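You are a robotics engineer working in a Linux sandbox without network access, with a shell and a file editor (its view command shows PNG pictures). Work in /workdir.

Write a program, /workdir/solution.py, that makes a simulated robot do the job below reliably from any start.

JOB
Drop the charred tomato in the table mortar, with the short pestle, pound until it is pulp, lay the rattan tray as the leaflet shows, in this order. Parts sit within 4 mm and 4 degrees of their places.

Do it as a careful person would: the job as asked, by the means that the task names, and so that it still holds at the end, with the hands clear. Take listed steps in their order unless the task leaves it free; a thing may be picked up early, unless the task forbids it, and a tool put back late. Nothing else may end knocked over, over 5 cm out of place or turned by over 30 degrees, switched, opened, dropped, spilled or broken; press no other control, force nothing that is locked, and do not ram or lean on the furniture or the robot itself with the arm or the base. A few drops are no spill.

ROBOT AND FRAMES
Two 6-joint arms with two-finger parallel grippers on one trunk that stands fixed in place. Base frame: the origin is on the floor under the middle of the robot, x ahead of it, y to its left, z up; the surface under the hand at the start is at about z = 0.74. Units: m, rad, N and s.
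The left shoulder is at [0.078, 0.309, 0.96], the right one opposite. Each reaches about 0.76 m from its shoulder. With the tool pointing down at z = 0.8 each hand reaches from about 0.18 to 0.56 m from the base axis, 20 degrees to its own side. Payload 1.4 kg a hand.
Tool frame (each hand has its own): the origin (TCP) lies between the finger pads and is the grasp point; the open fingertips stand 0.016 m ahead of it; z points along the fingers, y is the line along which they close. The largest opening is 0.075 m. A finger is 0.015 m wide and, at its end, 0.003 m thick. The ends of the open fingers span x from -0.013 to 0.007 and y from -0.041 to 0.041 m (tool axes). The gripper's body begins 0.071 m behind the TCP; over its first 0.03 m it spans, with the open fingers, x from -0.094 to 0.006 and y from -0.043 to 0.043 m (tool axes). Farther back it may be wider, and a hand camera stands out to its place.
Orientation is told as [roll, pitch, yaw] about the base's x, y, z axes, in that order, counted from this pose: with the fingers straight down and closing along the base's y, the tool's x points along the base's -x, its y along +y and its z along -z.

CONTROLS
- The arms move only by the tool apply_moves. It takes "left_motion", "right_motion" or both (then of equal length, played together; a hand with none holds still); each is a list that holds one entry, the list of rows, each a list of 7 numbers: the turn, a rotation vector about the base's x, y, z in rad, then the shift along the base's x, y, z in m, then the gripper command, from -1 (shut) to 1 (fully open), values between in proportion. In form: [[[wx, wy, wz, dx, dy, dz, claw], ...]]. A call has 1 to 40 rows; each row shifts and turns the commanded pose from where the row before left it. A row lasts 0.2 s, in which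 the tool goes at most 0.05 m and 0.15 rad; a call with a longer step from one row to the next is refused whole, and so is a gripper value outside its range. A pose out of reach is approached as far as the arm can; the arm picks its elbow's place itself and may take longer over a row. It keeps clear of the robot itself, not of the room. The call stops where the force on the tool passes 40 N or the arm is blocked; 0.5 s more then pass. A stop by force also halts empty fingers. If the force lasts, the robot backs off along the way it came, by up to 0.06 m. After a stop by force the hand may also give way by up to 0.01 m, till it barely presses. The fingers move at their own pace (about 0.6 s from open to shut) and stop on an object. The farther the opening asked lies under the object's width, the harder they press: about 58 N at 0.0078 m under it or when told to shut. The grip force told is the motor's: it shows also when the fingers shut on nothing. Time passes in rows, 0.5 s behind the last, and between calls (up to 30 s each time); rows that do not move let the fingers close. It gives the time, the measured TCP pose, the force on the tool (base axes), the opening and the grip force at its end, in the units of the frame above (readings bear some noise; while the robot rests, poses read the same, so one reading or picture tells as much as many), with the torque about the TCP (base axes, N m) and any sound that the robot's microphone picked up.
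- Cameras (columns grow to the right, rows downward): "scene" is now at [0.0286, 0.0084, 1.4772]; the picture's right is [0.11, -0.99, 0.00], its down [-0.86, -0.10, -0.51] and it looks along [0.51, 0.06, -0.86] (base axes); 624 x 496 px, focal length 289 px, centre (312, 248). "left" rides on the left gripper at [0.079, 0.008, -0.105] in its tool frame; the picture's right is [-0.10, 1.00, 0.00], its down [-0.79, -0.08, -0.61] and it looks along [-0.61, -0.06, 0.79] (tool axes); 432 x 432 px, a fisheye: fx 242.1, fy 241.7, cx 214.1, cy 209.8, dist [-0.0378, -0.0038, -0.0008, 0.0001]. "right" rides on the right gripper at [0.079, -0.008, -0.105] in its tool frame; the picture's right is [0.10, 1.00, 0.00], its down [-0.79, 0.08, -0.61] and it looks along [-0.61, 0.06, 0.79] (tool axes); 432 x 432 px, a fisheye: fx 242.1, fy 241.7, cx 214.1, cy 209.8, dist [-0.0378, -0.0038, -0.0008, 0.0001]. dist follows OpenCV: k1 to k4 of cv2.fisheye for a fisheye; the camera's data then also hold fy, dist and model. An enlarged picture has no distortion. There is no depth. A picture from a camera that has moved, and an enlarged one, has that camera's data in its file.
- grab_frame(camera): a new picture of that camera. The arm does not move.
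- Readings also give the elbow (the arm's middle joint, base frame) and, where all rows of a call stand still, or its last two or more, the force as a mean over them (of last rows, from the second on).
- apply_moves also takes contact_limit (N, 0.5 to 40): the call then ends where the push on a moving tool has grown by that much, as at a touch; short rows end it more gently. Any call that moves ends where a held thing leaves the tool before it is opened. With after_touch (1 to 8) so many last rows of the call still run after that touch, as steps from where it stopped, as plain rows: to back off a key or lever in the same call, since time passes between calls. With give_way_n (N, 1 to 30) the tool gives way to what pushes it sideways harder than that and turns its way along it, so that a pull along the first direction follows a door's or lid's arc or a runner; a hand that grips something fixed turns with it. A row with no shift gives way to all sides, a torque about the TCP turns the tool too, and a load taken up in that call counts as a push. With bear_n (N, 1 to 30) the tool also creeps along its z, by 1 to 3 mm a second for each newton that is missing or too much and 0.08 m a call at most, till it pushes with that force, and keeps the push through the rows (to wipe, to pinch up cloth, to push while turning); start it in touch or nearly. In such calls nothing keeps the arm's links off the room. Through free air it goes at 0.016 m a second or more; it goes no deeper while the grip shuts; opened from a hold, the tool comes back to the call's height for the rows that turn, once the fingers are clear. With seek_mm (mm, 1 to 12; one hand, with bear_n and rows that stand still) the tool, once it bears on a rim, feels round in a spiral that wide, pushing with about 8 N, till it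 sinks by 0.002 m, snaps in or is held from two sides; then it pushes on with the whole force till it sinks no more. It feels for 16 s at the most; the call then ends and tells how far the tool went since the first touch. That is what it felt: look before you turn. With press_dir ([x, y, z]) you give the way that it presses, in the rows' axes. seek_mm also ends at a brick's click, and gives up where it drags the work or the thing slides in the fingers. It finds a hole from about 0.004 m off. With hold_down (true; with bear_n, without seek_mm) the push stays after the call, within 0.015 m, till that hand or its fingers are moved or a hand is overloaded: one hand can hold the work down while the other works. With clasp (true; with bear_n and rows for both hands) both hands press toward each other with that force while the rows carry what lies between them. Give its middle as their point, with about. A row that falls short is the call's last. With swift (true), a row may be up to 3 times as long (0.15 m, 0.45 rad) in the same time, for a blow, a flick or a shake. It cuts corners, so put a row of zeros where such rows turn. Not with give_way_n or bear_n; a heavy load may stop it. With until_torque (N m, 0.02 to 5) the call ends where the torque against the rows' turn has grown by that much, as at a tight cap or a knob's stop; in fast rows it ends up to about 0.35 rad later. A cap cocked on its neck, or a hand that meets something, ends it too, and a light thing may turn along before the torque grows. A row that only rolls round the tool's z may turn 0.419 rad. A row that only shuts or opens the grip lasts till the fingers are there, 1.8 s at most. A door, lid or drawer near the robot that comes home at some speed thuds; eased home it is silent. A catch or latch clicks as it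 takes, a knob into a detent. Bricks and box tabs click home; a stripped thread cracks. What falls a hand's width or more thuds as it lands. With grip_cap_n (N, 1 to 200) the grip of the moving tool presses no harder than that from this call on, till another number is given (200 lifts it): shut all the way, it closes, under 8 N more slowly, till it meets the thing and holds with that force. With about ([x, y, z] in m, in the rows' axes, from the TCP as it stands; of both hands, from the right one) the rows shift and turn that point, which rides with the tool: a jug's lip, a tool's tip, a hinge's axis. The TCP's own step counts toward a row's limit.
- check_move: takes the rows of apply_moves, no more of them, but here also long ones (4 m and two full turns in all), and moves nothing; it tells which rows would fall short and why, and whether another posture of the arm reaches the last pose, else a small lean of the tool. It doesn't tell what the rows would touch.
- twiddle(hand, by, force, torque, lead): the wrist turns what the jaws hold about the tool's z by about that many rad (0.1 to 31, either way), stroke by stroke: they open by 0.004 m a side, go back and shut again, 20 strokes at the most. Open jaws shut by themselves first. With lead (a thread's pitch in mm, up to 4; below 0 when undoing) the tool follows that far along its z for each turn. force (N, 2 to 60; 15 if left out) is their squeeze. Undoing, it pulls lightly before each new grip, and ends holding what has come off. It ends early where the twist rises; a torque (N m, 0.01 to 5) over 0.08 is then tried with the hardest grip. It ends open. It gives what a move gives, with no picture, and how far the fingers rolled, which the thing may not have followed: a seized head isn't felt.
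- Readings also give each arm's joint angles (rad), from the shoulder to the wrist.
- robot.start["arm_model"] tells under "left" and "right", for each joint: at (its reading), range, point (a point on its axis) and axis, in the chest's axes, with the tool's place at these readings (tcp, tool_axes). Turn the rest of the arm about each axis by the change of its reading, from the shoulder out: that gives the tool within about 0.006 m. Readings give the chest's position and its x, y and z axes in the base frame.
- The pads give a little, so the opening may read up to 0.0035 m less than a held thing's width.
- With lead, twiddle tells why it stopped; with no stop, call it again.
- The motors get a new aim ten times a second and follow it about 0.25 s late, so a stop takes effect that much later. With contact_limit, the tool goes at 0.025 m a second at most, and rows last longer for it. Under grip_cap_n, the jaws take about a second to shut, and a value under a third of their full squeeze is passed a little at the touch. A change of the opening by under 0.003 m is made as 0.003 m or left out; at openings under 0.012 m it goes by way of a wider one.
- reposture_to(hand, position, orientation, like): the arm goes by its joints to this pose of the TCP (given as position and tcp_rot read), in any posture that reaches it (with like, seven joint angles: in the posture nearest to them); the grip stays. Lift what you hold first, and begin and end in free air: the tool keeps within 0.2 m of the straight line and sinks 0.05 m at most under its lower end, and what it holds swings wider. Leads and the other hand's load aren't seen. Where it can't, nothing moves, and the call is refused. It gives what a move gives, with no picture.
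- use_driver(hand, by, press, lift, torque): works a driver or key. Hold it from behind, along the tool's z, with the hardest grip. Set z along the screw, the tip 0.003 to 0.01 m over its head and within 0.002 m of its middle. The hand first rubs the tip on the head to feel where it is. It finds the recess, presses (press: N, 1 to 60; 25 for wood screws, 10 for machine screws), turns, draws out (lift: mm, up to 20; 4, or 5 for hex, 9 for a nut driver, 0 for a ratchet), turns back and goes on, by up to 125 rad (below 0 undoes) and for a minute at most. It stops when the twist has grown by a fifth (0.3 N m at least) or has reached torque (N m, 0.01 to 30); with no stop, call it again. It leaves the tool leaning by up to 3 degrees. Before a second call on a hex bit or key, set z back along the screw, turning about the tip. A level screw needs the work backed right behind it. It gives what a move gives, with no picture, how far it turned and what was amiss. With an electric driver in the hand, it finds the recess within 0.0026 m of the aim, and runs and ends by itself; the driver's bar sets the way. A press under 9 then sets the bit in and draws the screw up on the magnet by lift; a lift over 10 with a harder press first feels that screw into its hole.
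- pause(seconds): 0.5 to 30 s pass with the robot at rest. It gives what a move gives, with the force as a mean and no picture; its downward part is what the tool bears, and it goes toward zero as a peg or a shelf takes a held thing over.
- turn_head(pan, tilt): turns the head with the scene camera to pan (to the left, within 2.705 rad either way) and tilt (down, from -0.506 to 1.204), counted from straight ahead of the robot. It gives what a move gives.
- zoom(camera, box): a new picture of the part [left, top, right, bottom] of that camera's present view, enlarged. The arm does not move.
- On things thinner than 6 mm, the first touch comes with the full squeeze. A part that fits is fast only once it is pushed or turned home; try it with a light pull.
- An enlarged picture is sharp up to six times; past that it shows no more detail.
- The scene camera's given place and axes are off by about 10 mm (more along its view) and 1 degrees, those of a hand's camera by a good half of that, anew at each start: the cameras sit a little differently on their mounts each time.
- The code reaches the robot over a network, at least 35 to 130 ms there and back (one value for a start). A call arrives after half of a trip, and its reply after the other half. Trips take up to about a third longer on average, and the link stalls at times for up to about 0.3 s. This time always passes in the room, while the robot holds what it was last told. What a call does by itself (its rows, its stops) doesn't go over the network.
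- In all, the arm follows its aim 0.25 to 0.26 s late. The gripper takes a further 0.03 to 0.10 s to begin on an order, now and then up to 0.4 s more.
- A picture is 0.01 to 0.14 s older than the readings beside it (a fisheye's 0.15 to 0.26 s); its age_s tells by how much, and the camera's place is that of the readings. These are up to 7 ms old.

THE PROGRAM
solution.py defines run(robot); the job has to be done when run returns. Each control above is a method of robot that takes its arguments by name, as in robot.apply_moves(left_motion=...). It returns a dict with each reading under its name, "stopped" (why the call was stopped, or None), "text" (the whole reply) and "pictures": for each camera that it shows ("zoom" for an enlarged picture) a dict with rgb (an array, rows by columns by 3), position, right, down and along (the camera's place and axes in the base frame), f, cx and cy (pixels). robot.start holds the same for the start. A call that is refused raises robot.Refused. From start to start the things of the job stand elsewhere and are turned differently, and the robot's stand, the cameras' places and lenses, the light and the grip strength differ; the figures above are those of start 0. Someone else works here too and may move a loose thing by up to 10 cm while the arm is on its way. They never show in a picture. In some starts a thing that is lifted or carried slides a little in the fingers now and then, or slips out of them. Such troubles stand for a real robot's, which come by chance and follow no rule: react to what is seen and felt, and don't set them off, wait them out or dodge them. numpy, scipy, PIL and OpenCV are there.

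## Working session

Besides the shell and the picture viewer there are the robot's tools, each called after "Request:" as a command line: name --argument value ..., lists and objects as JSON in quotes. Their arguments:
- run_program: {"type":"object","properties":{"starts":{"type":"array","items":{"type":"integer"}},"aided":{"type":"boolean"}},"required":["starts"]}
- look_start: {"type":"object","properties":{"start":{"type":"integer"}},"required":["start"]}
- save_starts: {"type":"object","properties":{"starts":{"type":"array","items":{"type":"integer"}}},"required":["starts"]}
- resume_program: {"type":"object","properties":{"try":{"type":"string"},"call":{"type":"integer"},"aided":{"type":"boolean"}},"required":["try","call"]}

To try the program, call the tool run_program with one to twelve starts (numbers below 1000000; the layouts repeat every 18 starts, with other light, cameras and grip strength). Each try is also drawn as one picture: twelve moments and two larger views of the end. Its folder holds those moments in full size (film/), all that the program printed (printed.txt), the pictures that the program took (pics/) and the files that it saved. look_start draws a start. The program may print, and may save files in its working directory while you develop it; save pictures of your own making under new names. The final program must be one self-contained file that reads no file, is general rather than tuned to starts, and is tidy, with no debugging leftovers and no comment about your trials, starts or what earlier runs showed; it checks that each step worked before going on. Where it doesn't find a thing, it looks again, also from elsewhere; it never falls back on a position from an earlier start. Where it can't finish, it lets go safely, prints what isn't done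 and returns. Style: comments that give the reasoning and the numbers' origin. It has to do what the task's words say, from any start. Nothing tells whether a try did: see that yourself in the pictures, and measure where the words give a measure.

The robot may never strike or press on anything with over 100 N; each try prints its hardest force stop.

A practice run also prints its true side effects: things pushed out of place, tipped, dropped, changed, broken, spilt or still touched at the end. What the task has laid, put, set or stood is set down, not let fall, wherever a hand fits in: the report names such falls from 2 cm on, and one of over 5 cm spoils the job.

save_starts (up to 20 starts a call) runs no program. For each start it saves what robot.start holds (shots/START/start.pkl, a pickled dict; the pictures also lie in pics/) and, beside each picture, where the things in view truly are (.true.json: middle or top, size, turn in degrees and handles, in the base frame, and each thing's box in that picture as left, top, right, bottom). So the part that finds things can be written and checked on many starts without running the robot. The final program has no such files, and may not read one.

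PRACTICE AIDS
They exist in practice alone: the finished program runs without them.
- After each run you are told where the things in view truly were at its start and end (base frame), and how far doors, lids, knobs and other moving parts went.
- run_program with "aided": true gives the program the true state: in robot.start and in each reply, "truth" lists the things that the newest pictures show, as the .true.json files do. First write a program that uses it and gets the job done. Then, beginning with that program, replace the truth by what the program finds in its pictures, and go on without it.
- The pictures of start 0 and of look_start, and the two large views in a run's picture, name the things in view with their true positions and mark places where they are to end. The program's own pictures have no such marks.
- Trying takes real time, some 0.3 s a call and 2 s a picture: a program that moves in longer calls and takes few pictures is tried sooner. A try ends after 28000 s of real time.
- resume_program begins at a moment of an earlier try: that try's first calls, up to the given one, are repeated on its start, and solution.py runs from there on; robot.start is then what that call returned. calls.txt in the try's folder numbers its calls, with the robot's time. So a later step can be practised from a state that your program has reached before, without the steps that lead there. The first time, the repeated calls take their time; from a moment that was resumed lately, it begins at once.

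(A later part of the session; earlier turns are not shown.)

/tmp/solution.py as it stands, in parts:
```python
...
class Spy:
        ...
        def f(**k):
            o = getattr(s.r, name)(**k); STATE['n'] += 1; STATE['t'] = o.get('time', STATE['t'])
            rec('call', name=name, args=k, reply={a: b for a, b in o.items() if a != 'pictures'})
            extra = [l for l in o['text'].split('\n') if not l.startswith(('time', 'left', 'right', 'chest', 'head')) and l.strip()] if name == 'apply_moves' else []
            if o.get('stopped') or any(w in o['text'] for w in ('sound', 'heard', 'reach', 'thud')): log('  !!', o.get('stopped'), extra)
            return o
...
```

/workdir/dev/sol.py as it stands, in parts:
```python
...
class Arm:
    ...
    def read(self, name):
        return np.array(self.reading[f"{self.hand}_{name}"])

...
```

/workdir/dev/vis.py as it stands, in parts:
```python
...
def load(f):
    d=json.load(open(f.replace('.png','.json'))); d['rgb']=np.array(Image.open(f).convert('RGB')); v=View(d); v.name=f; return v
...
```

Request:
run_program --starts '[119,120,121,122,123,124,125,126,127]'

```text
start 119: the program ran to its end; ended at 946 s after 585 calls; force stops 0; side effects: none; picture: runs/029_start119/film.png
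truly, at the start (base frame, m): charred tomato middle [0.544, -0.427, 0.761], turned -68.0 degrees; table mortar middle [0.402, -0.386, 0.786], turned -88.0 degrees; short pestle middle [0.531, -0.344, 0.815], turned -88.0 degrees; rattan tray middle [0.527, -0.1, 0.783], turned -90.0 degrees; rice basket middle [0.403, 0.216, 0.779], turned -98.0 degrees; sticky rice ball middle [0.376, -0.522, 0.767], turned -88.0 degrees; basket lid middle [0.42, 0.335, 0.771], turned -98.0 degrees; round aubergine middle [0.629, -0.514, 0.762], turned -88.0 degrees; rice basket middle [0.514, 0.201, 0.779], turned -98.0 degrees; sticky rice ball middle [0.461, -0.519, 0.767], turned -88.0 degrees; basket lid middle [0.531, 0.32, 0.771], turned -98.0 degrees; round aubergine middle [0.627, -0.439, 0.762], turned -88.0 degrees; rice basket middle [0.625, 0.186, 0.779], turned -98.0 degrees; sticky rice ball middle [0.546, -0.517, 0.767], turned -88.0 degrees; basket lid middle [0.642, 0.305, 0.771], turned -98.0 degrees; round aubergine middle [0.625, -0.364, 0.762], turned -88.0 degrees
truly, at the end (base frame, m): table mortar middle [0.527, -0.099, 0.849], turned -49.0 degrees; short pestle middle [0.533, -0.343, 0.815], turned -87.0 degrees; rattan tray middle [0.527, -0.1, 0.783], turned -90.0 degrees; rice basket middle [0.64, -0.1, 0.842], turned -130.0 degrees; basket lid middle [0.64, -0.1, 0.876], turned -162.0 degrees; round aubergine middle [0.408, -0.099, 0.825], turned -40.0 degrees; rice basket middle [0.47, -0.001, 0.842], turned -118.0 degrees; sticky rice ball middle [0.474, -0.197, 0.842], turned -47.0 degrees; basket lid middle [0.471, -0.002, 0.876], turned -135.0 degrees; round aubergine middle [0.585, -0.201, 0.825], turned -65.0 degrees; rice basket middle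 [0.472, -0.197, 0.842], turned -158.0 degrees; basket lid middle [0.471, -0.197, 0.876], turned -148.0 degrees; round aubergine middle [0.588, 0.002, 0.825], turned -42.0 degrees; serving tray middle [0.499, -0.433, 0.762], turned -88.0 degrees
Trying again: the basket cannot be set down as it is held.

start 120: the program ran to its end; ended at 808 s after 512 calls; force stops 0; side effects: none; picture: runs/029_start120/film.png
truly, at the start (base frame, m): charred tomato middle [0.548, -0.273, 0.761], turned -68.0 degrees; table mortar middle [0.407, -0.233, 0.786], turned -88.0 degrees; short pestle middle [0.536, -0.19, 0.815], turned -88.0 degrees; rattan tray middle [0.534, 0.047, 0.783], turned -90.0 degrees; rice basket middle [0.382, 0.305, 0.779], turned -89.0 degrees; sticky rice ball middle [0.382, -0.369, 0.767], turned -88.0 degrees; basket lid middle [0.38, 0.425, 0.771], turned -89.0 degrees; round aubergine middle [0.634, -0.36, 0.762], turned -88.0 degrees; rice basket middle [0.494, 0.306, 0.779], turned -89.0 degrees; sticky rice ball middle [0.466, -0.366, 0.767], turned -88.0 degrees; basket lid middle [0.492, 0.426, 0.771], turned -89.0 degrees; round aubergine middle [0.632, -0.285, 0.762], turned -88.0 degrees; rice basket middle [0.606, 0.307, 0.779], turned -89.0 degrees; sticky rice ball middle [0.551, -0.363, 0.767], turned -88.0 degrees; basket lid middle [0.604, 0.427, 0.771], turned -89.0 degrees; round aubergine middle [0.629, -0.21, 0.762], turned -88.0 degrees
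truly, at the end (base frame, m): table mortar middle [0.532, 0.048, 0.849], turned -37.0 degrees; short pestle middle [0.536, -0.189, 0.815], turned -88.0 degrees; rattan tray middle [0.534, 0.047, 0.783], turned -90.0 degrees; rice basket middle [0.644, 0.047, 0.842], turned -110.0 degrees; basket lid middle [0.645, 0.046, 0.876], turned -164.0 degrees; round aubergine middle [0.593, 0.149, 0.825], turned -8.0 degrees; rice basket middle [0.476, -0.051, 0.842], turned -135.0 degrees; basket lid middle [0.475, -0.051, 0.876], turned -146.0 degrees; round aubergine middle [0.593, -0.055, 0.825], turned -65.0 degrees; rice basket middle [0.475, 0.145, 0.842], turned -109.0 degrees; basket lid middle [0.475, 0.144, 0.876], turned -123.0 degrees; round aubergine middle [0.415, 0.049, 0.825], turned -59.0 degrees; basket tray middle [0.493, 0.366, 0.747], turned -89.0 degrees; serving tray middle [0.504, -0.279, 0.762], turned -88.0 degrees

start 121: the program ran to its end; ended at 1011 s after 634 calls; force stops 0; side effects: none; picture: runs/029_start121/film.png
truly, at the start (base frame, m): charred tomato middle [0.554, -0.233, 0.761], turned -65.0 degrees; table mortar middle [0.41, -0.201, 0.786], turned -85.0 degrees; short pestle middle [0.536, -0.151, 0.815], turned -85.0 degrees; rattan tray middle [0.497, 0.098, 0.783], turned -87.0 degrees; rice basket middle [0.376, 0.389, 0.779], turned -92.0 degrees; sticky rice ball middle [0.393, -0.338, 0.767], turned -85.0 degrees; basket lid middle [0.38, 0.509, 0.771], turned -92.0 degrees; round aubergine middle [0.645, -0.315, 0.762], turned -85.0 degrees; rice basket middle [0.488, 0.385, 0.779], turned -92.0 degrees; sticky rice ball middle [0.477, -0.331, 0.767], turned -85.0 degrees; basket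 lid middle [0.492, 0.505, 0.771], turned -92.0 degrees; round aubergine middle [0.638, -0.241, 0.762], turned -85.0 degrees; rice basket middle [0.6, 0.382, 0.779], turned -92.0 degrees; sticky rice ball middle [0.562, -0.323, 0.767], turned -85.0 degrees; basket lid middle [0.604, 0.502, 0.771], turned -92.0 degrees; round aubergine middle [0.631, -0.166, 0.762], turned -85.0 degrees
truly, at the end (base frame, m): table mortar middle [0.498, 0.098, 0.849], turned -27.0 degrees; short pestle middle [0.537, -0.151, 0.815], turned -85.0 degrees; rattan tray middle [0.497, 0.097, 0.783], turned -87.0 degrees; rice basket middle [0.61, 0.103, 0.842], turned -127.0 degrees; sticky rice ball middle [0.436, 0.191, 0.842], turned -24.0 degrees; basket lid middle [0.447, -0.004, 0.876], turned -162.0 degrees; round aubergine middle [0.549, 0.202, 0.825], turned -5.0 degrees; rice basket middle [0.445, -0.003, 0.842], turned -144.0 degrees; basket lid middle [0.61, 0.104, 0.876], turned -136.0 degrees; round aubergine middle [0.561, -0.001, 0.825], turned -60.0 degrees; rice basket middle [0.436, 0.192, 0.842], turned -113.0 degrees; basket lid middle [0.436, 0.191, 0.876], turned -129.0 degrees; round aubergine middle [0.38, 0.092, 0.825], turned -54.0 degrees; basket tray middle [0.49, 0.445, 0.747], turned -92.0 degrees; serving tray middle [0.509, -0.242, 0.762], turned -85.0 degrees
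Trying again: the rice ball has slid in the fingers.
Trying again: the rice ball has slid in the fingers.

start 122: the program ran to its end; ended at 1007 s after 648 calls; force stops 0; side effects: none; picture: runs/029_start122/film.png
truly, at the start (base frame, m): charred tomato middle [0.55, -0.25, 0.761], turned -66.0 degrees; table mortar middle [0.407, -0.216, 0.786], turned -86.0 degrees; short pestle middle [0.533, -0.168, 0.815], turned -86.0 degrees; rattan tray middle [0.53, 0.086, 0.783], turned -95.0 degrees; rice basket middle [0.401, 0.38, 0.779], turned -95.0 degrees; sticky rice ball middle [0.387, -0.353, 0.767], turned -86.0 degrees; basket lid middle [0.411, 0.5, 0.771], turned -95.0 degrees; round aubergine middle [0.64, -0.333, 0.762], turned -86.0 degrees; rice basket middle [0.513, 0.371, 0.779], turned -95.0 degrees; sticky rice ball middle [0.472, -0.346, 0.767], turned -86.0 degrees; basket lid middle [0.522, 0.491, 0.771], turned -95.0 degrees; round aubergine middle [0.634, -0.258, 0.762], turned -86.0 degrees; rice basket middle [0.624, 0.362, 0.779], turned -95.0 degrees; sticky rice ball middle [0.557, -0.34, 0.767], turned -86.0 degrees; basket lid middle [0.634, 0.481, 0.771], turned -95.0 degrees; round aubergine middle [0.628, -0.183, 0.762], turned -86.0 degrees
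truly, at the end (base frame, m): table mortar middle [0.53, 0.087, 0.849], turned -78.0 degrees; short pestle middle [0.532, -0.167, 0.815], turned -86.0 degrees; rattan tray middle [0.53, 0.086, 0.783], turned -95.0 degrees; rice basket middle [0.641, 0.077, 0.842], turned -126.0 degrees; basket lid middle [0.483, 0.187, 0.876], turned -139.0 degrees; round aubergine middle [0.579, -0.022, 0.825], turned -53.0 degrees; rice basket middle [0.482, 0.187, 0.842], turned -115.0 degrees; sticky rice ball middle [0.466, -0.007, 0.842], turned -44.0 degrees; basket lid middle [0.641, 0.077, 0.876], turned -156.0 degrees; round aubergine middle [0.598, 0.182, 0.825], turned -18.0 degrees; rice basket middle [0.466, -0.007, 0.842], turned -135.0 degrees; basket lid middle [0.465, -0.007, 0.876], turned -149.0 degrees; round aubergine middle [0.411, 0.098, 0.825], turned -57.0 degrees; basket tray middle [0.517, 0.431, 0.747], turned -95.0 degrees; serving tray middle [0.505, -0.258, 0.762], turned -86.0 degrees
Trying again: the rice ball has slid in the fingers.

start 123: the program ran to its end; ended at 881 s after 553 calls; force stops 0; side effects: none; picture: runs/029_start123/film.png
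truly, at the start (base frame, m): charred tomato middle [0.502, -0.215, 0.761], turned -70.0 degrees; table mortar middle [0.362, -0.17, 0.786], turned -90.0 degrees; short pestle middle [0.492, -0.132, 0.815], turned -90.0 degrees; rattan tray middle [0.477, 0.1, 0.783], turned -90.0 degrees; rice basket middle [0.362, 0.375, 0.779], turned -88.0 degrees; sticky rice ball middle [0.332, -0.305, 0.767], turned -90.0 degrees; basket lid middle [0.357, 0.494, 0.771], turned -88.0 degrees; round aubergine middle [0.585, -0.305, 0.762], turned -90.0 degrees; rice basket middle [0.474, 0.379, 0.779], turned -88.0 degrees; sticky rice ball middle [0.417, -0.305, 0.767], turned -90.0 degrees; basket lid middle [0.469, 0.499, 0.771], turned -88.0 degrees; round aubergine middle [0.585, -0.23, 0.762], turned -90.0 degrees; rice basket middle [0.586, 0.383, 0.779], turned -88.0 degrees; sticky rice ball middle [0.502, -0.305, 0.767], turned -90.0 degrees; basket lid middle [0.581, 0.503, 0.771], turned -88.0 degrees; round aubergine middle [0.585, -0.155, 0.762], turned -90.0 degrees
truly, at the end (base frame, m): table mortar middle [0.477, 0.099, 0.849], turned -62.0 degrees; short pestle middle [0.491, -0.132, 0.815], turned -91.0 degrees; rattan tray middle [0.477, 0.1, 0.783], turned -90.0 degrees; rice basket middle [0.421, 0.001, 0.842], turned -146.0 degrees; basket lid middle [0.418, 0.196, 0.876], turned -122.0 degrees; round aubergine middle [0.358, 0.098, 0.825], turned -48.0 degrees; rice basket middle [0.588, 0.101, 0.842], turned -117.0 degrees; basket lid middle [0.42, 0.0, 0.876], turned -155.0 degrees; round aubergine middle [0.535, 0.202, 0.825], turned -27.0 degrees; rice basket middle [0.418, 0.197, 0.842], turned -107.0 degrees; basket lid middle [0.587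, 0.101, 0.876], turned -131.0 degrees; round aubergine middle [0.537, -0.001, 0.825], turned -73.0 degrees; basket tray middle [0.472, 0.439, 0.747], turned -88.0 degrees; serving tray middle [0.457, -0.22, 0.762], turned -90.0 degrees
Trying again: the lid is not where it was.

start 124: the program ran to its end; ended at 771 s after 506 calls; force stops 0; side effects: none; picture: runs/029_start124/film.png
truly, at the start (base frame, m): charred tomato middle [0.5, -0.321, 0.761], turned -71.0 degrees; table mortar middle [0.361, -0.274, 0.786], turned -91.0 degrees; short pestle middle [0.491, -0.238, 0.815], turned -91.0 degrees; rattan tray middle [0.477, 0.0, 0.783], turned -90.0 degrees; rice basket middle [0.373, 0.288, 0.779], turned -89.0 degrees; sticky rice ball middle [0.328, -0.408, 0.767], turned -91.0 degrees; basket lid middle [0.372, 0.408, 0.771], turned -89.0 degrees; round aubergine middle [0.581, -0.413, 0.762], turned -91.0 degrees; rice basket middle [0.485, 0.289, 0.779], turned -89.0 degrees; sticky rice ball middle [0.413, -0.41, 0.767], turned -91.0 degrees; basket lid middle [0.484, 0.409, 0.771], turned -89.0 degrees; round aubergine middle [0.582, -0.338, 0.762], turned -91.0 degrees; rice basket middle [0.597, 0.29, 0.779], turned -89.0 degrees; sticky rice ball middle [0.498, -0.411, 0.767], turned -91.0 degrees; basket lid middle [0.596, 0.41, 0.771], turned -89.0 degrees; round aubergine middle [0.584, -0.263, 0.762], turned -91.0 degrees
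truly, at the end (base frame, m): table mortar middle [0.477, 0.003, 0.849], turned -67.0 degrees; short pestle middle [0.492, -0.238, 0.815], turned -91.0 degrees; rattan tray middle [0.477, 0.0, 0.783], turned -90.0 degrees; rice basket middle [0.59, 0.0, 0.842], turned -111.0 degrees; basket lid middle [0.421, -0.099, 0.876], turned -155.0 degrees; round aubergine middle [0.536, -0.102, 0.825], turned -55.0 degrees; rice basket middle [0.42, 0.098, 0.842], turned -112.0 degrees; basket lid middle [0.588, 0.0, 0.876], turned -133.0 degrees; round aubergine middle [0.537, 0.102, 0.825], turned -36.0 degrees; rice basket middle [0.421, -0.097, 0.842], turned -137.0 degrees; basket lid middle [0.419, 0.097, 0.876], turned -131.0 degrees; round aubergine middle [0.359, 0.0, 0.825], turned -56.0 degrees; serving tray middle [0.455, -0.325, 0.762], turned -91.0 degrees; basket tray middle [0.484, 0.349, 0.747], turned -89.0 degrees

start 125: the program ran to its end; ended at 738 s after 464 calls; force stops 0; side effects: none; picture: runs/029_start125/film.png
truly, at the start (base frame, m): charred tomato middle [0.452, -0.265, 0.761], turned -70.0 degrees; table mortar middle [0.312, -0.22, 0.786], turned -90.0 degrees; short pestle middle [0.442, -0.182, 0.815], turned -90.0 degrees; rattan tray middle [0.427, 0.05, 0.783], turned -90.0 degrees; rice basket middle [0.33, 0.307, 0.779], turned -87.0 degrees; sticky rice ball middle [0.282, -0.355, 0.767], turned -90.0 degrees; basket lid middle [0.323, 0.427, 0.771], turned -87.0 degrees; round aubergine middle [0.535, -0.355, 0.762], turned -90.0 degrees; rice basket middle [0.442, 0.313, 0.779], turned -87.0 degrees; sticky rice ball middle [0.367, -0.355, 0.767], turned -90.0 degrees; basket lid middle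 [0.435, 0.433, 0.771], turned -87.0 degrees; round aubergine middle [0.535, -0.28, 0.762], turned -90.0 degrees; rice basket middle [0.553, 0.319, 0.779], turned -87.0 degrees; sticky rice ball middle [0.452, -0.355, 0.767], turned -90.0 degrees; basket lid middle [0.547, 0.439, 0.771], turned -87.0 degrees; round aubergine middle [0.535, -0.205, 0.762], turned -90.0 degrees
truly, at the end (base frame, m): table mortar middle [0.428, 0.051, 0.849], turned -77.0 degrees; short pestle middle [0.443, -0.183, 0.815], turned -90.0 degrees; rattan tray middle [0.427, 0.05, 0.783], turned -90.0 degrees; rice basket middle [0.371, -0.049, 0.842], turned -163.0 degrees; basket lid middle [0.37, -0.05, 0.876], turned -176.0 degrees; round aubergine middle [0.485, -0.052, 0.825], turned -52.0 degrees; rice basket middle [0.54, 0.049, 0.842], turned -114.0 degrees; basket lid middle [0.541, 0.048, 0.876], turned -136.0 degrees; round aubergine middle [0.31, 0.051, 0.825], turned -38.0 degrees; rice basket middle [0.37, 0.148, 0.842], turned -114.0 degrees; basket lid middle [0.371, 0.148, 0.876], turned -129.0 degrees; round aubergine middle [0.485, 0.153, 0.825], turned -22.0 degrees; basket tray middle [0.438, 0.373, 0.747], turned -87.0 degrees; serving tray middle [0.407, -0.27, 0.762], turned -90.0 degrees

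start 126: the program ran to its end; ended at 1158 s after 683 calls; force stops 0; side effects: none; picture: runs/029_start126/film.png
truly, at the start (base frame, m): charred tomato middle [0.548, -0.279, 0.761], turned -68.0 degrees; table mortar middle [0.406, -0.24, 0.786], turned -88.0 degrees; short pestle middle [0.535, -0.197, 0.815], turned -88.0 degrees; rattan tray middle [0.537, 0.037, 0.783], turned -91.0 degrees; rice basket middle [0.402, 0.325, 0.779], turned -91.0 degrees; sticky rice ball middle [0.381, -0.376, 0.767], turned -88.0 degrees; basket lid middle [0.404, 0.445, 0.771], turned -91.0 degrees; round aubergine middle [0.634, -0.367, 0.762], turned -88.0 degrees; rice basket middle [0.514, 0.324, 0.779], turned -91.0 degrees; sticky rice ball middle [0.466, -0.373, 0.767], turned -88.0 degrees; basket lid middle [0.516, 0.444, 0.771], turned -91.0 degrees; round aubergine middle [0.631, -0.292, 0.762], turned -88.0 degrees; rice basket middle [0.626, 0.322, 0.779], turned -91.0 degrees; sticky rice ball middle [0.551, -0.37, 0.767], turned -88.0 degrees; basket lid middle [0.628, 0.442, 0.771], turned -91.0 degrees; round aubergine middle [0.629, -0.217, 0.762], turned -88.0 degrees
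truly, at the end (base frame, m): table mortar middle [0.538, 0.038, 0.849], turned -29.0 degrees; short pestle middle [0.535, -0.196, 0.815], turned -88.0 degrees; rattan tray middle [0.537, 0.037, 0.783], turned -91.0 degrees; rice basket middle [0.653, 0.035, 0.842], turned -104.0 degrees; sticky rice ball middle [0.48, -0.058, 0.842], turned -44.0 degrees; basket lid middle [0.652, 0.035, 0.876], turned -162.0 degrees; round aubergine middle [0.594, -0.065, 0.825], turned -52.0 degrees; rice basket middle [0.482, 0.135, 0.842], turned -113.0 degrees; basket lid middle [0.482, 0.134, 0.876], turned -126.0 degrees; round aubergine middle [0.598, 0.139, 0.825], turned -21.0 degrees; rice basket middle [0.48, -0.059, 0.842], turned -138.0 degrees; basket lid middle [0.479, -0.06, 0.876], turned -145.0 degrees; round aubergine middle [0.419, 0.039, 0.825], turned -59.0 degrees; basket tray middle [0.515, 0.384, 0.747], turned -91.0 degrees; serving tray middle [0.503, -0.286, 0.762], turned -88.0 degrees
Trying again: the basket cannot be set down as it is held.
Trying again: stopped in row 7 (right hand): the held thing left the tool; the commanded pose is now the measured one.
Trying again: stopped in row 7 (right hand): the held thing left the tool; the commanded pose is now the measured one.
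Trying again: the rice ball has slid in the fingers.
Trying again: the rice ball has slid in the fingers.

start 127: the program ran to its end; ended at 800 s after 484 calls; force stops 0; side effects: none; picture: runs/029_start127/film.png
truly, at the start (base frame, m): charred tomato middle [0.507, -0.291, 0.761], turned -64.0 degrees; table mortar middle [0.363, -0.262, 0.786], turned -84.0 degrees; short pestle middle [0.488, -0.21, 0.815], turned -84.0 degrees; rattan tray middle [0.483, 0.04, 0.783], turned -90.0 degrees; rice basket middle [0.356, 0.338, 0.779], turned -81.0 degrees; sticky rice ball middle [0.348, -0.4, 0.767], turned -84.0 degrees; basket lid middle [0.338, 0.456, 0.771], turned -81.0 degrees; round aubergine middle [0.6, -0.372, 0.762], turned -84.0 degrees; rice basket middle [0.467, 0.355, 0.779], turned -81.0 degrees; sticky rice ball middle [0.433, -0.39, 0.767], turned -84.0 degrees; basket lid middle [0.448, 0.474, 0.771], turned -81.0 degrees; round aubergine middle [0.592, -0.297, 0.762], turned -84.0 degrees; rice basket middle [0.578, 0.372, 0.779], turned -81.0 degrees; sticky rice ball middle [0.517, -0.381, 0.767], turned -84.0 degrees; basket lid middle [0.559, 0.491, 0.771], turned -81.0 degrees; round aubergine middle [0.583, -0.223, 0.762], turned -84.0 degrees
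truly, at the end (base frame, m): table mortar middle [0.484, 0.041, 0.849], turned -60.0 degrees; short pestle middle [0.487, -0.21, 0.815], turned -84.0 degrees; rattan tray middle [0.483, 0.04, 0.783], turned -90.0 degrees; rice basket middle [0.426, -0.058, 0.842], turned -134.0 degrees; basket lid middle [0.426, 0.138, 0.876], turned -134.0 degrees; round aubergine middle [0.543, -0.063, 0.825], turned -49.0 degrees; rice basket middle [0.597, 0.038, 0.842], turned -103.0 degrees; basket lid middle [0.596, 0.038, 0.876], turned -131.0 degrees; round aubergine middle [0.543, 0.141, 0.825], turned 14.0 degrees; rice basket middle [0.425, 0.137, 0.842], turned -106.0 degrees; basket lid middle [0.426, -0.059, 0.876], turned -146.0 degrees; round aubergine middle [0.366, 0.041, 0.825], turned -62.0 degrees; basket tray middle [0.458, 0.414, 0.747], turned -81.0 degrees; serving tray middle [0.463, -0.301, 0.762], turned -84.0 degrees
```

View /workdir/runs/029_start126/film.png

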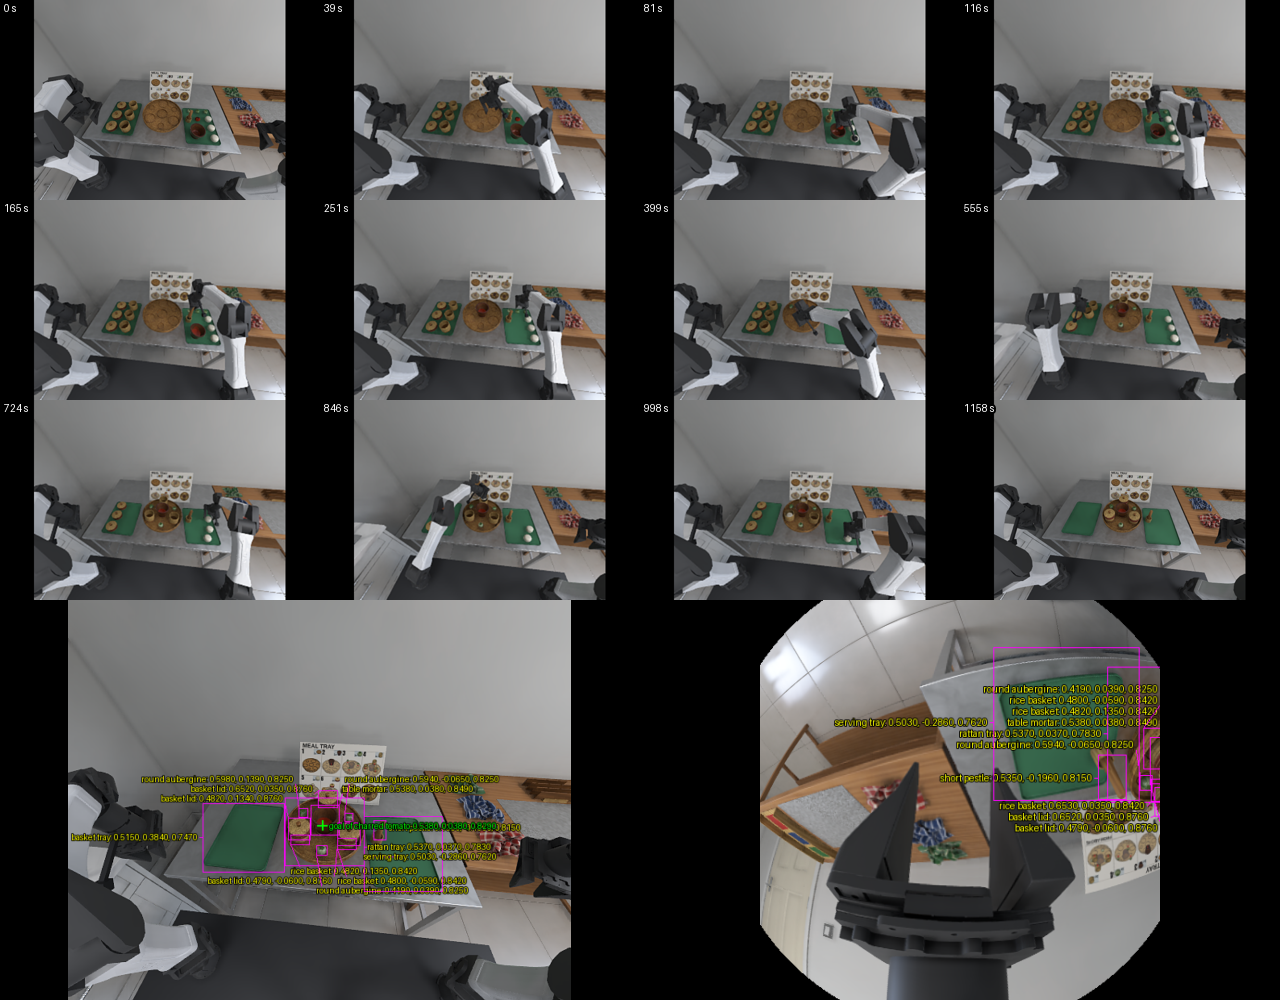

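```bash
cd /workdir/runs/029_start126; ls; ls film; ls pics | wc -l; ls pics | tail -8; grep -n -i "stop\|thud\|sound" calls.txt | cut -c1-220 | head; head -3 calls.txt | cut -c1-200
```

```text
calls.txt
film
film.png
pics
printed.txt
solution.py
00_0s.png
01_39s.png
02_81s.png
03_116s.png
04_165s.png
05_251s.png
06_399s.png
07_555s.png
08_724s.png
09_846s.png
10_998s.png
11_1158s.png
456
724_left.json
724_left.png
736_zoom.json
736_zoom.png
737_zoom.json
737_zoom.png
738_zoom.json
738_zoom.png
1 2.6 s apply_moves
2 2.8 s grab_frame
3 3.3 s zoom
```

```bash
cd /workdir/dev; cat > fin.py <<'E'
import sys,glob,os
from PIL import Image,ImageDraw
D=sorted(glob.glob(f'/workdir/runs/{sys.argv[1]}*')); S=480; W=Image.new('RGB',(S*3,S*((len(D)+2)//3)))
for k,d in enumerate(D):
    z=sorted(glob.glob(d+'/pics/*_zoom.png'),key=lambda f:int(os.path.basename(f).split('_')[0]))
    im=Image.open(z[-3]).convert('RGB').resize((S,S)); ImageDraw.Draw(im).text((5,5),d[14:],fill='yellow'); W.paste(im,(S*(k%3),S*(k//3)))
W.save('/tmp/fin.png')
E
python fin.py 029; cat > seq.py <<'E'
import sys,glob,os
from PIL import Image,ImageDraw
d=glob.glob(f'/workdir/runs/{sys.argv[1]}*')[0]; n=lambda f:int(os.path.basename(f).split('_')[0])
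z=sorted(glob.glob(d+'/pics/*.png'),key=n); print(' '.join(f"{n(f)}{os.path.basename(f).split('_')[1][0]}" for f in z))
E
python seq.py 029_start126; cat /workdir/runs/029_start126/printed.txt
```

```text
0s 0l 0r 2s 3z 4s 5z 6z 7z 10l 12l 15l 17l 22r 24r 27r 29r 32z 33z 34z 37r 39r 46r 49r 51r 63r 68z 69z 70z 71z 74r 77r 86r 89r 99r 110r 121r 124r 140z 141z 142z 143z 145r 148r 152r 155r 157r 160r 167r 171z 172z 173z 176r 178r 182r 185r 187r 189r 193z 194z 195z 198l 201l 205l 208l 210l 213l 215l 218l 225z 226z 227z 229r 231r 237r 239r 241r 244r 248r 251r 255z 256z 257z 259r 263r 268r 270r 273r 276r 278r 281r 286z 287z 288z 291l 294l 299l 302l 304l 311z 312z 313z 315l 317l 325l 327l 329l 341z 342z 343z 345l 347l 354l 356l 358l 367z 368z 369z 371l 373l 378l 380l 382l 388z 389z 390z 392l 395l 400l 402l 404l 413z 414z 415z 417r 419r 423r 428z 429z 430z 432r 435r 441r 445z 446z 447z 449r 451r 458r 460r 462r 477z 478z 479z 482l 484l 489l 491l 494l 496l 512z 513z 514z 516l 519l 527l 529l 531l 541l 544l 547l 553z 554z 555z 557r 559r 563r 566r 569r 571r 588z 589z 590z 592r 594r 599r 601r 603r 611r 614r 618r 623z 624z 625z 627r 629r 635r 637r 639r 646r 649r 654z 655z 656z 658l 660l 665l 668l 670l 685z 686z 687z 689l 691l 694l 696l 698l 709z 710z 711z 713l 715l 720l 722l 724l 736z 737z 738z
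Trying again: the basket cannot be set down as it is held.
Trying again: stopped in row 7 (right hand): the held thing left the tool; the commanded pose is now the measured one.
Trying again: stopped in row 7 (right hand): the held thing left the tool; the commanded pose is now the measured one.
Trying again: the rice ball has slid in the fingers.
Trying again: the rice ball has slid in the fingers.
```

View /tmp/fin.png

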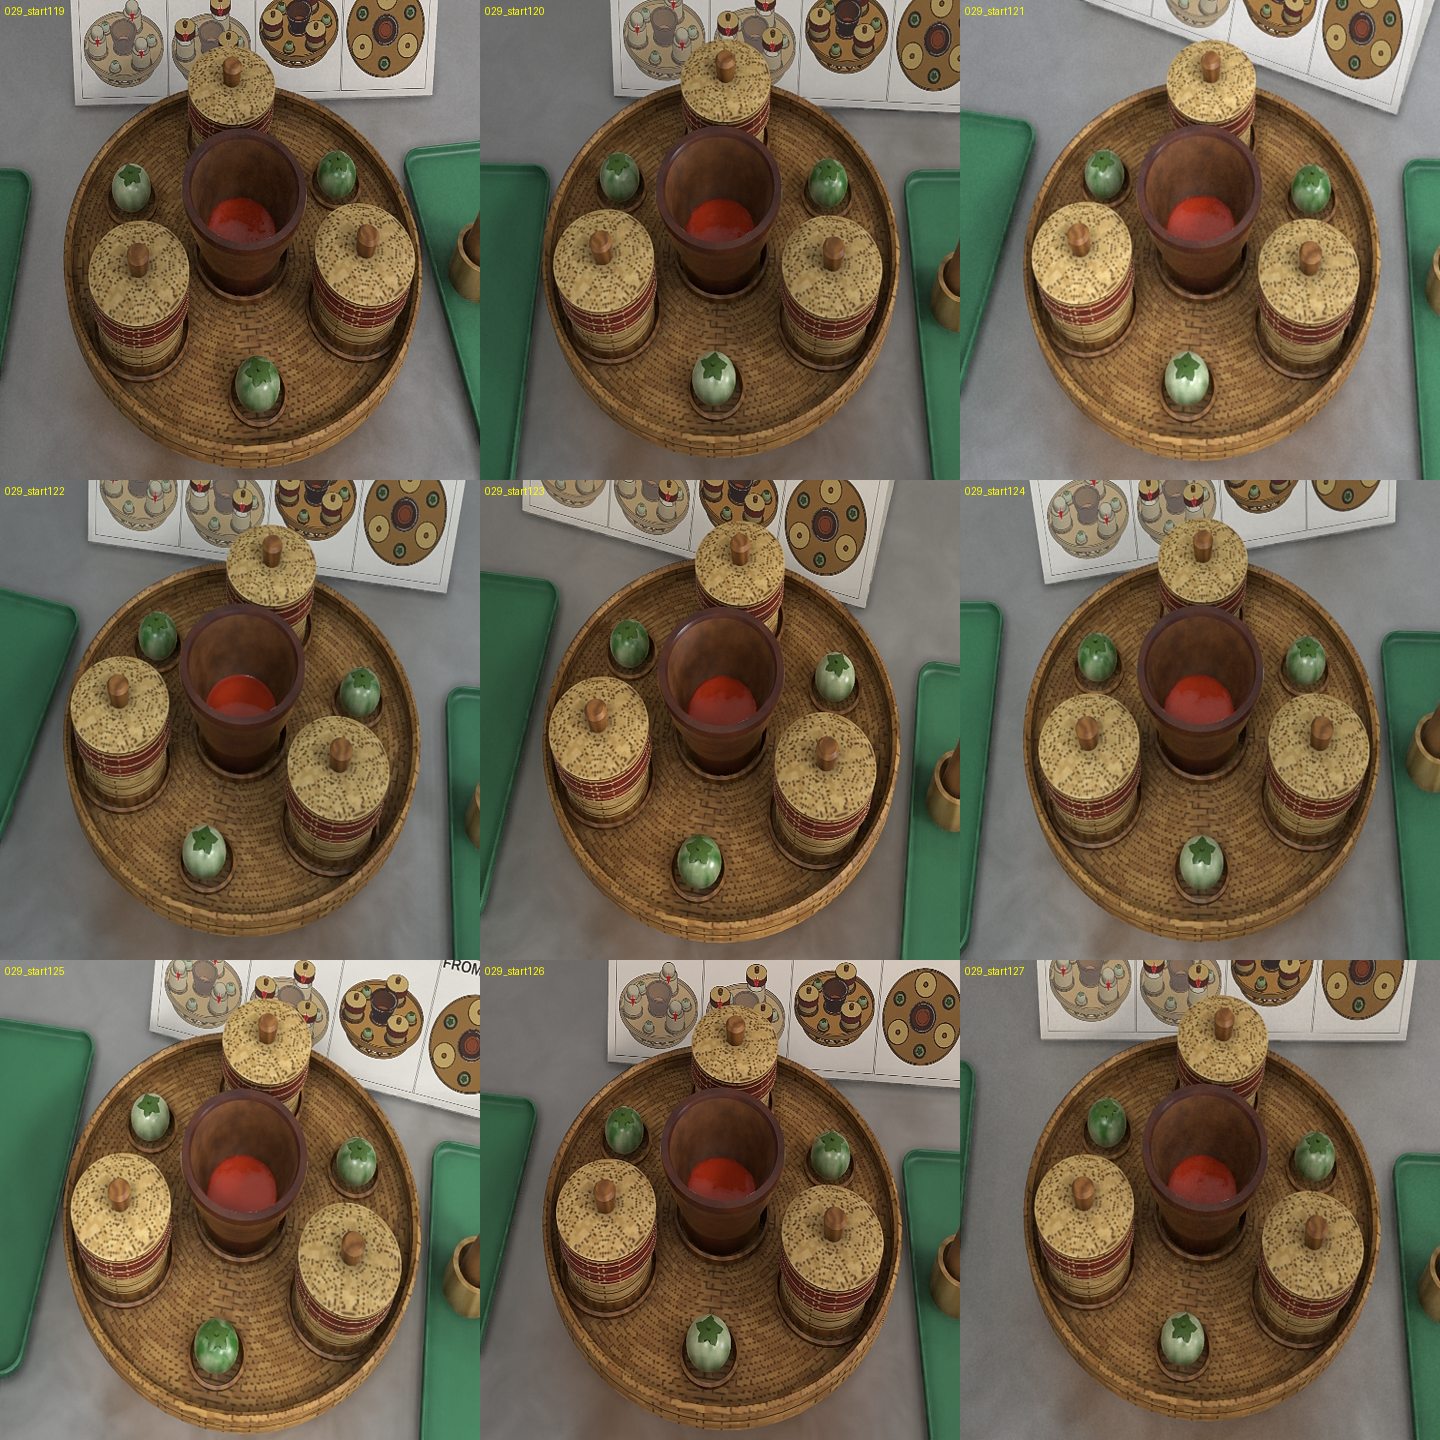

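```bash
cd /workdir/dev; cat > fin2.py <<'E'
"""the tray zoom with most white (balls in baskets)"""
import sys,glob,os,json,numpy as np
from PIL import Image,ImageDraw
D=sorted(glob.glob(f'/workdir/runs/{sys.argv[1]}*')); S=400; ims=[]
for k,d in enumerate(D):
    z=sorted(glob.glob(d+'/pics/*_zoom.png'),key=lambda f:int(os.path.basename(f).split('_')[0])); J=lambda f:json.load(open(f[:-3]+'json')); c=J(z[-3])['cx']
    t=[f for f in z if abs(J(f)['cx']-c)<15]; extra=open(d+'/printed.txt').read().count('lid') if os.path.exists(d+'/printed.txt') else 0
    def white(f): a=np.array(Image.open(f).convert('RGB').resize((100,100)),float); y,x=np.indices((100,100)); return ((a[...,2]>0.72*a[...,0])&(a.min(2)>90)&(np.hypot(x-50,y-57)<33)).sum()
    w=[white(f) for f in t]; f=t[-4-extra] if len(sys.argv)<3 or 1 else 0
    im=Image.open(f).convert('RGB').resize((S,S)); ImageDraw.Draw(im).text((5,5),f[14:],fill='yellow'); ims.append(im)
for a in sys.argv[2:]:
    im=Image.open(glob.glob(f'/workdir/runs/{a}*.png')[0]).convert('RGB').resize((S,S)); ImageDraw.Draw(im).text((5,5),a,fill='yellow'); ims.append(im)
W=Image.new('RGB',(S*4,S*((len(ims)+3)//4)))
for k,im in enumerate(ims): W.paste(im,(S*(k%4),S*(k//4)))
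W.save('/tmp/fin.png')
E
python fin2.py 029 029_start126/pics/423_ 029_start126/pics/429_ 029_start126/pics/446_
```

```text
(no output)
```

View /tmp/fin.png

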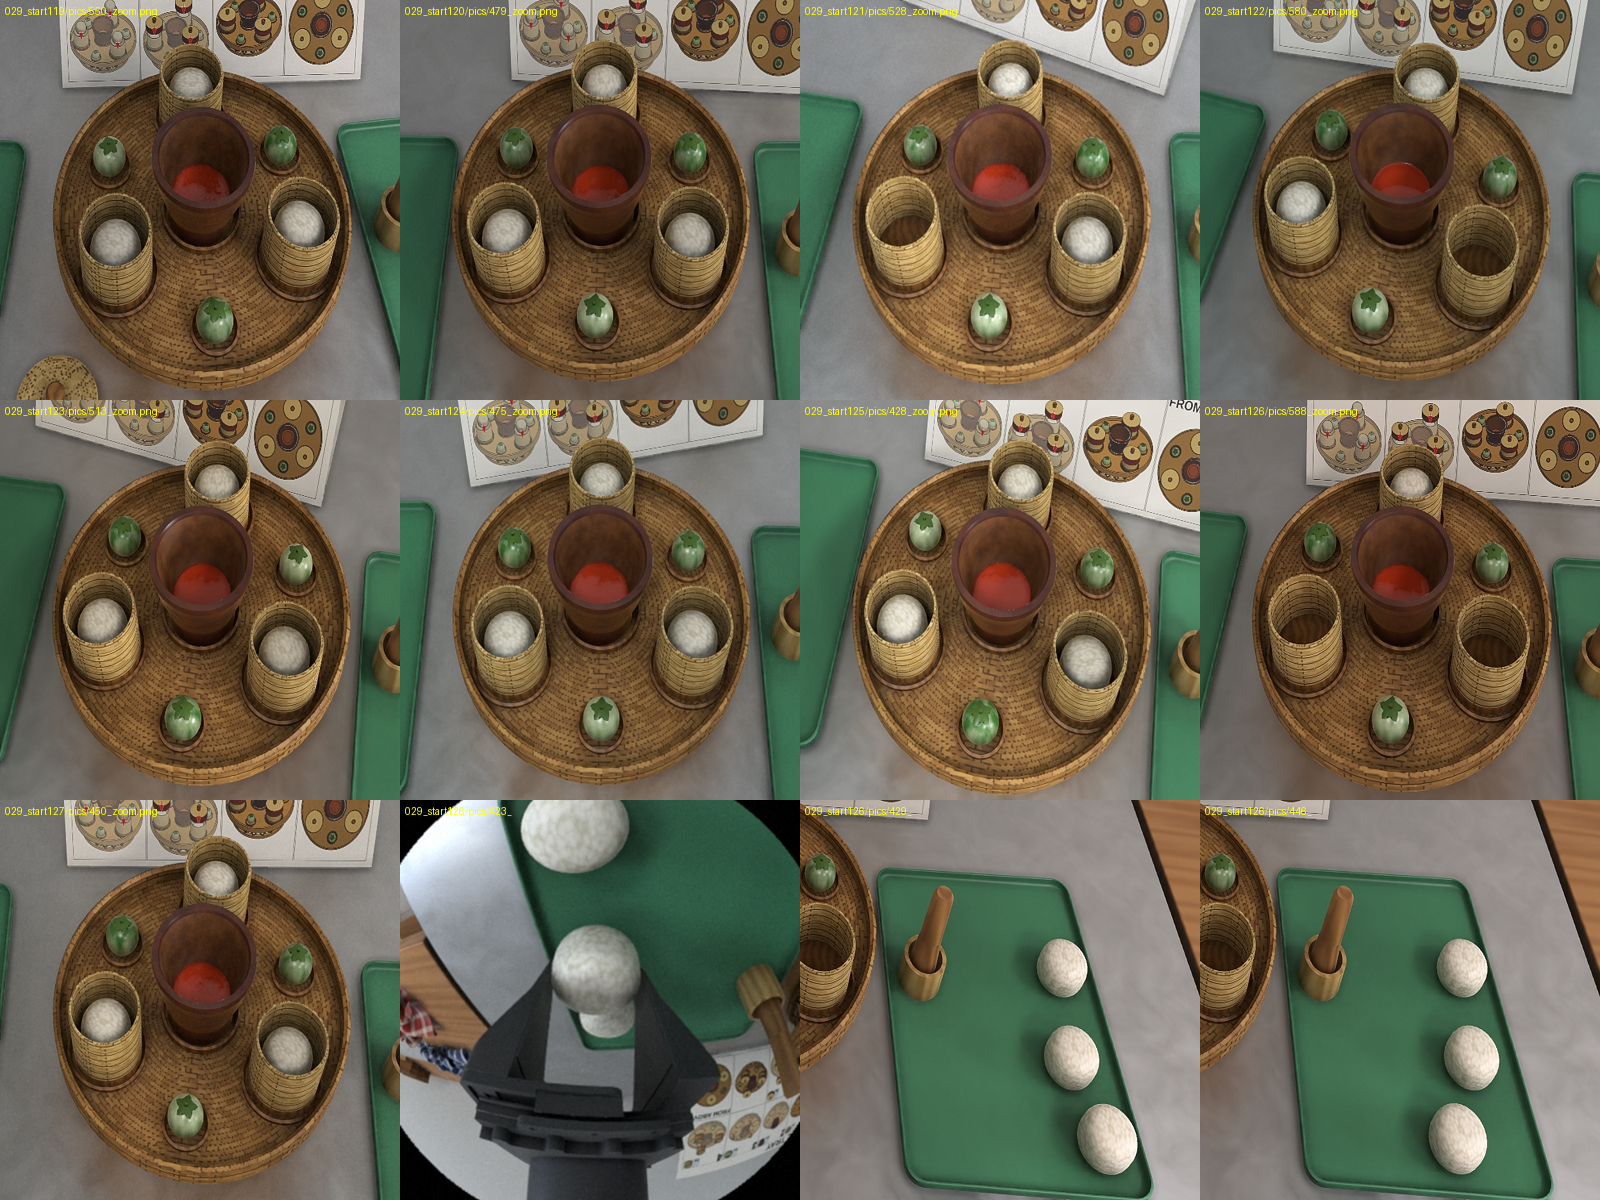

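```bash
cd /workdir/dev; sed -i "s/count('lid')/count('the lid')/; s/S=400/S=300/" fin2.py; python fin2.py 029
```

```text
(no output)
```

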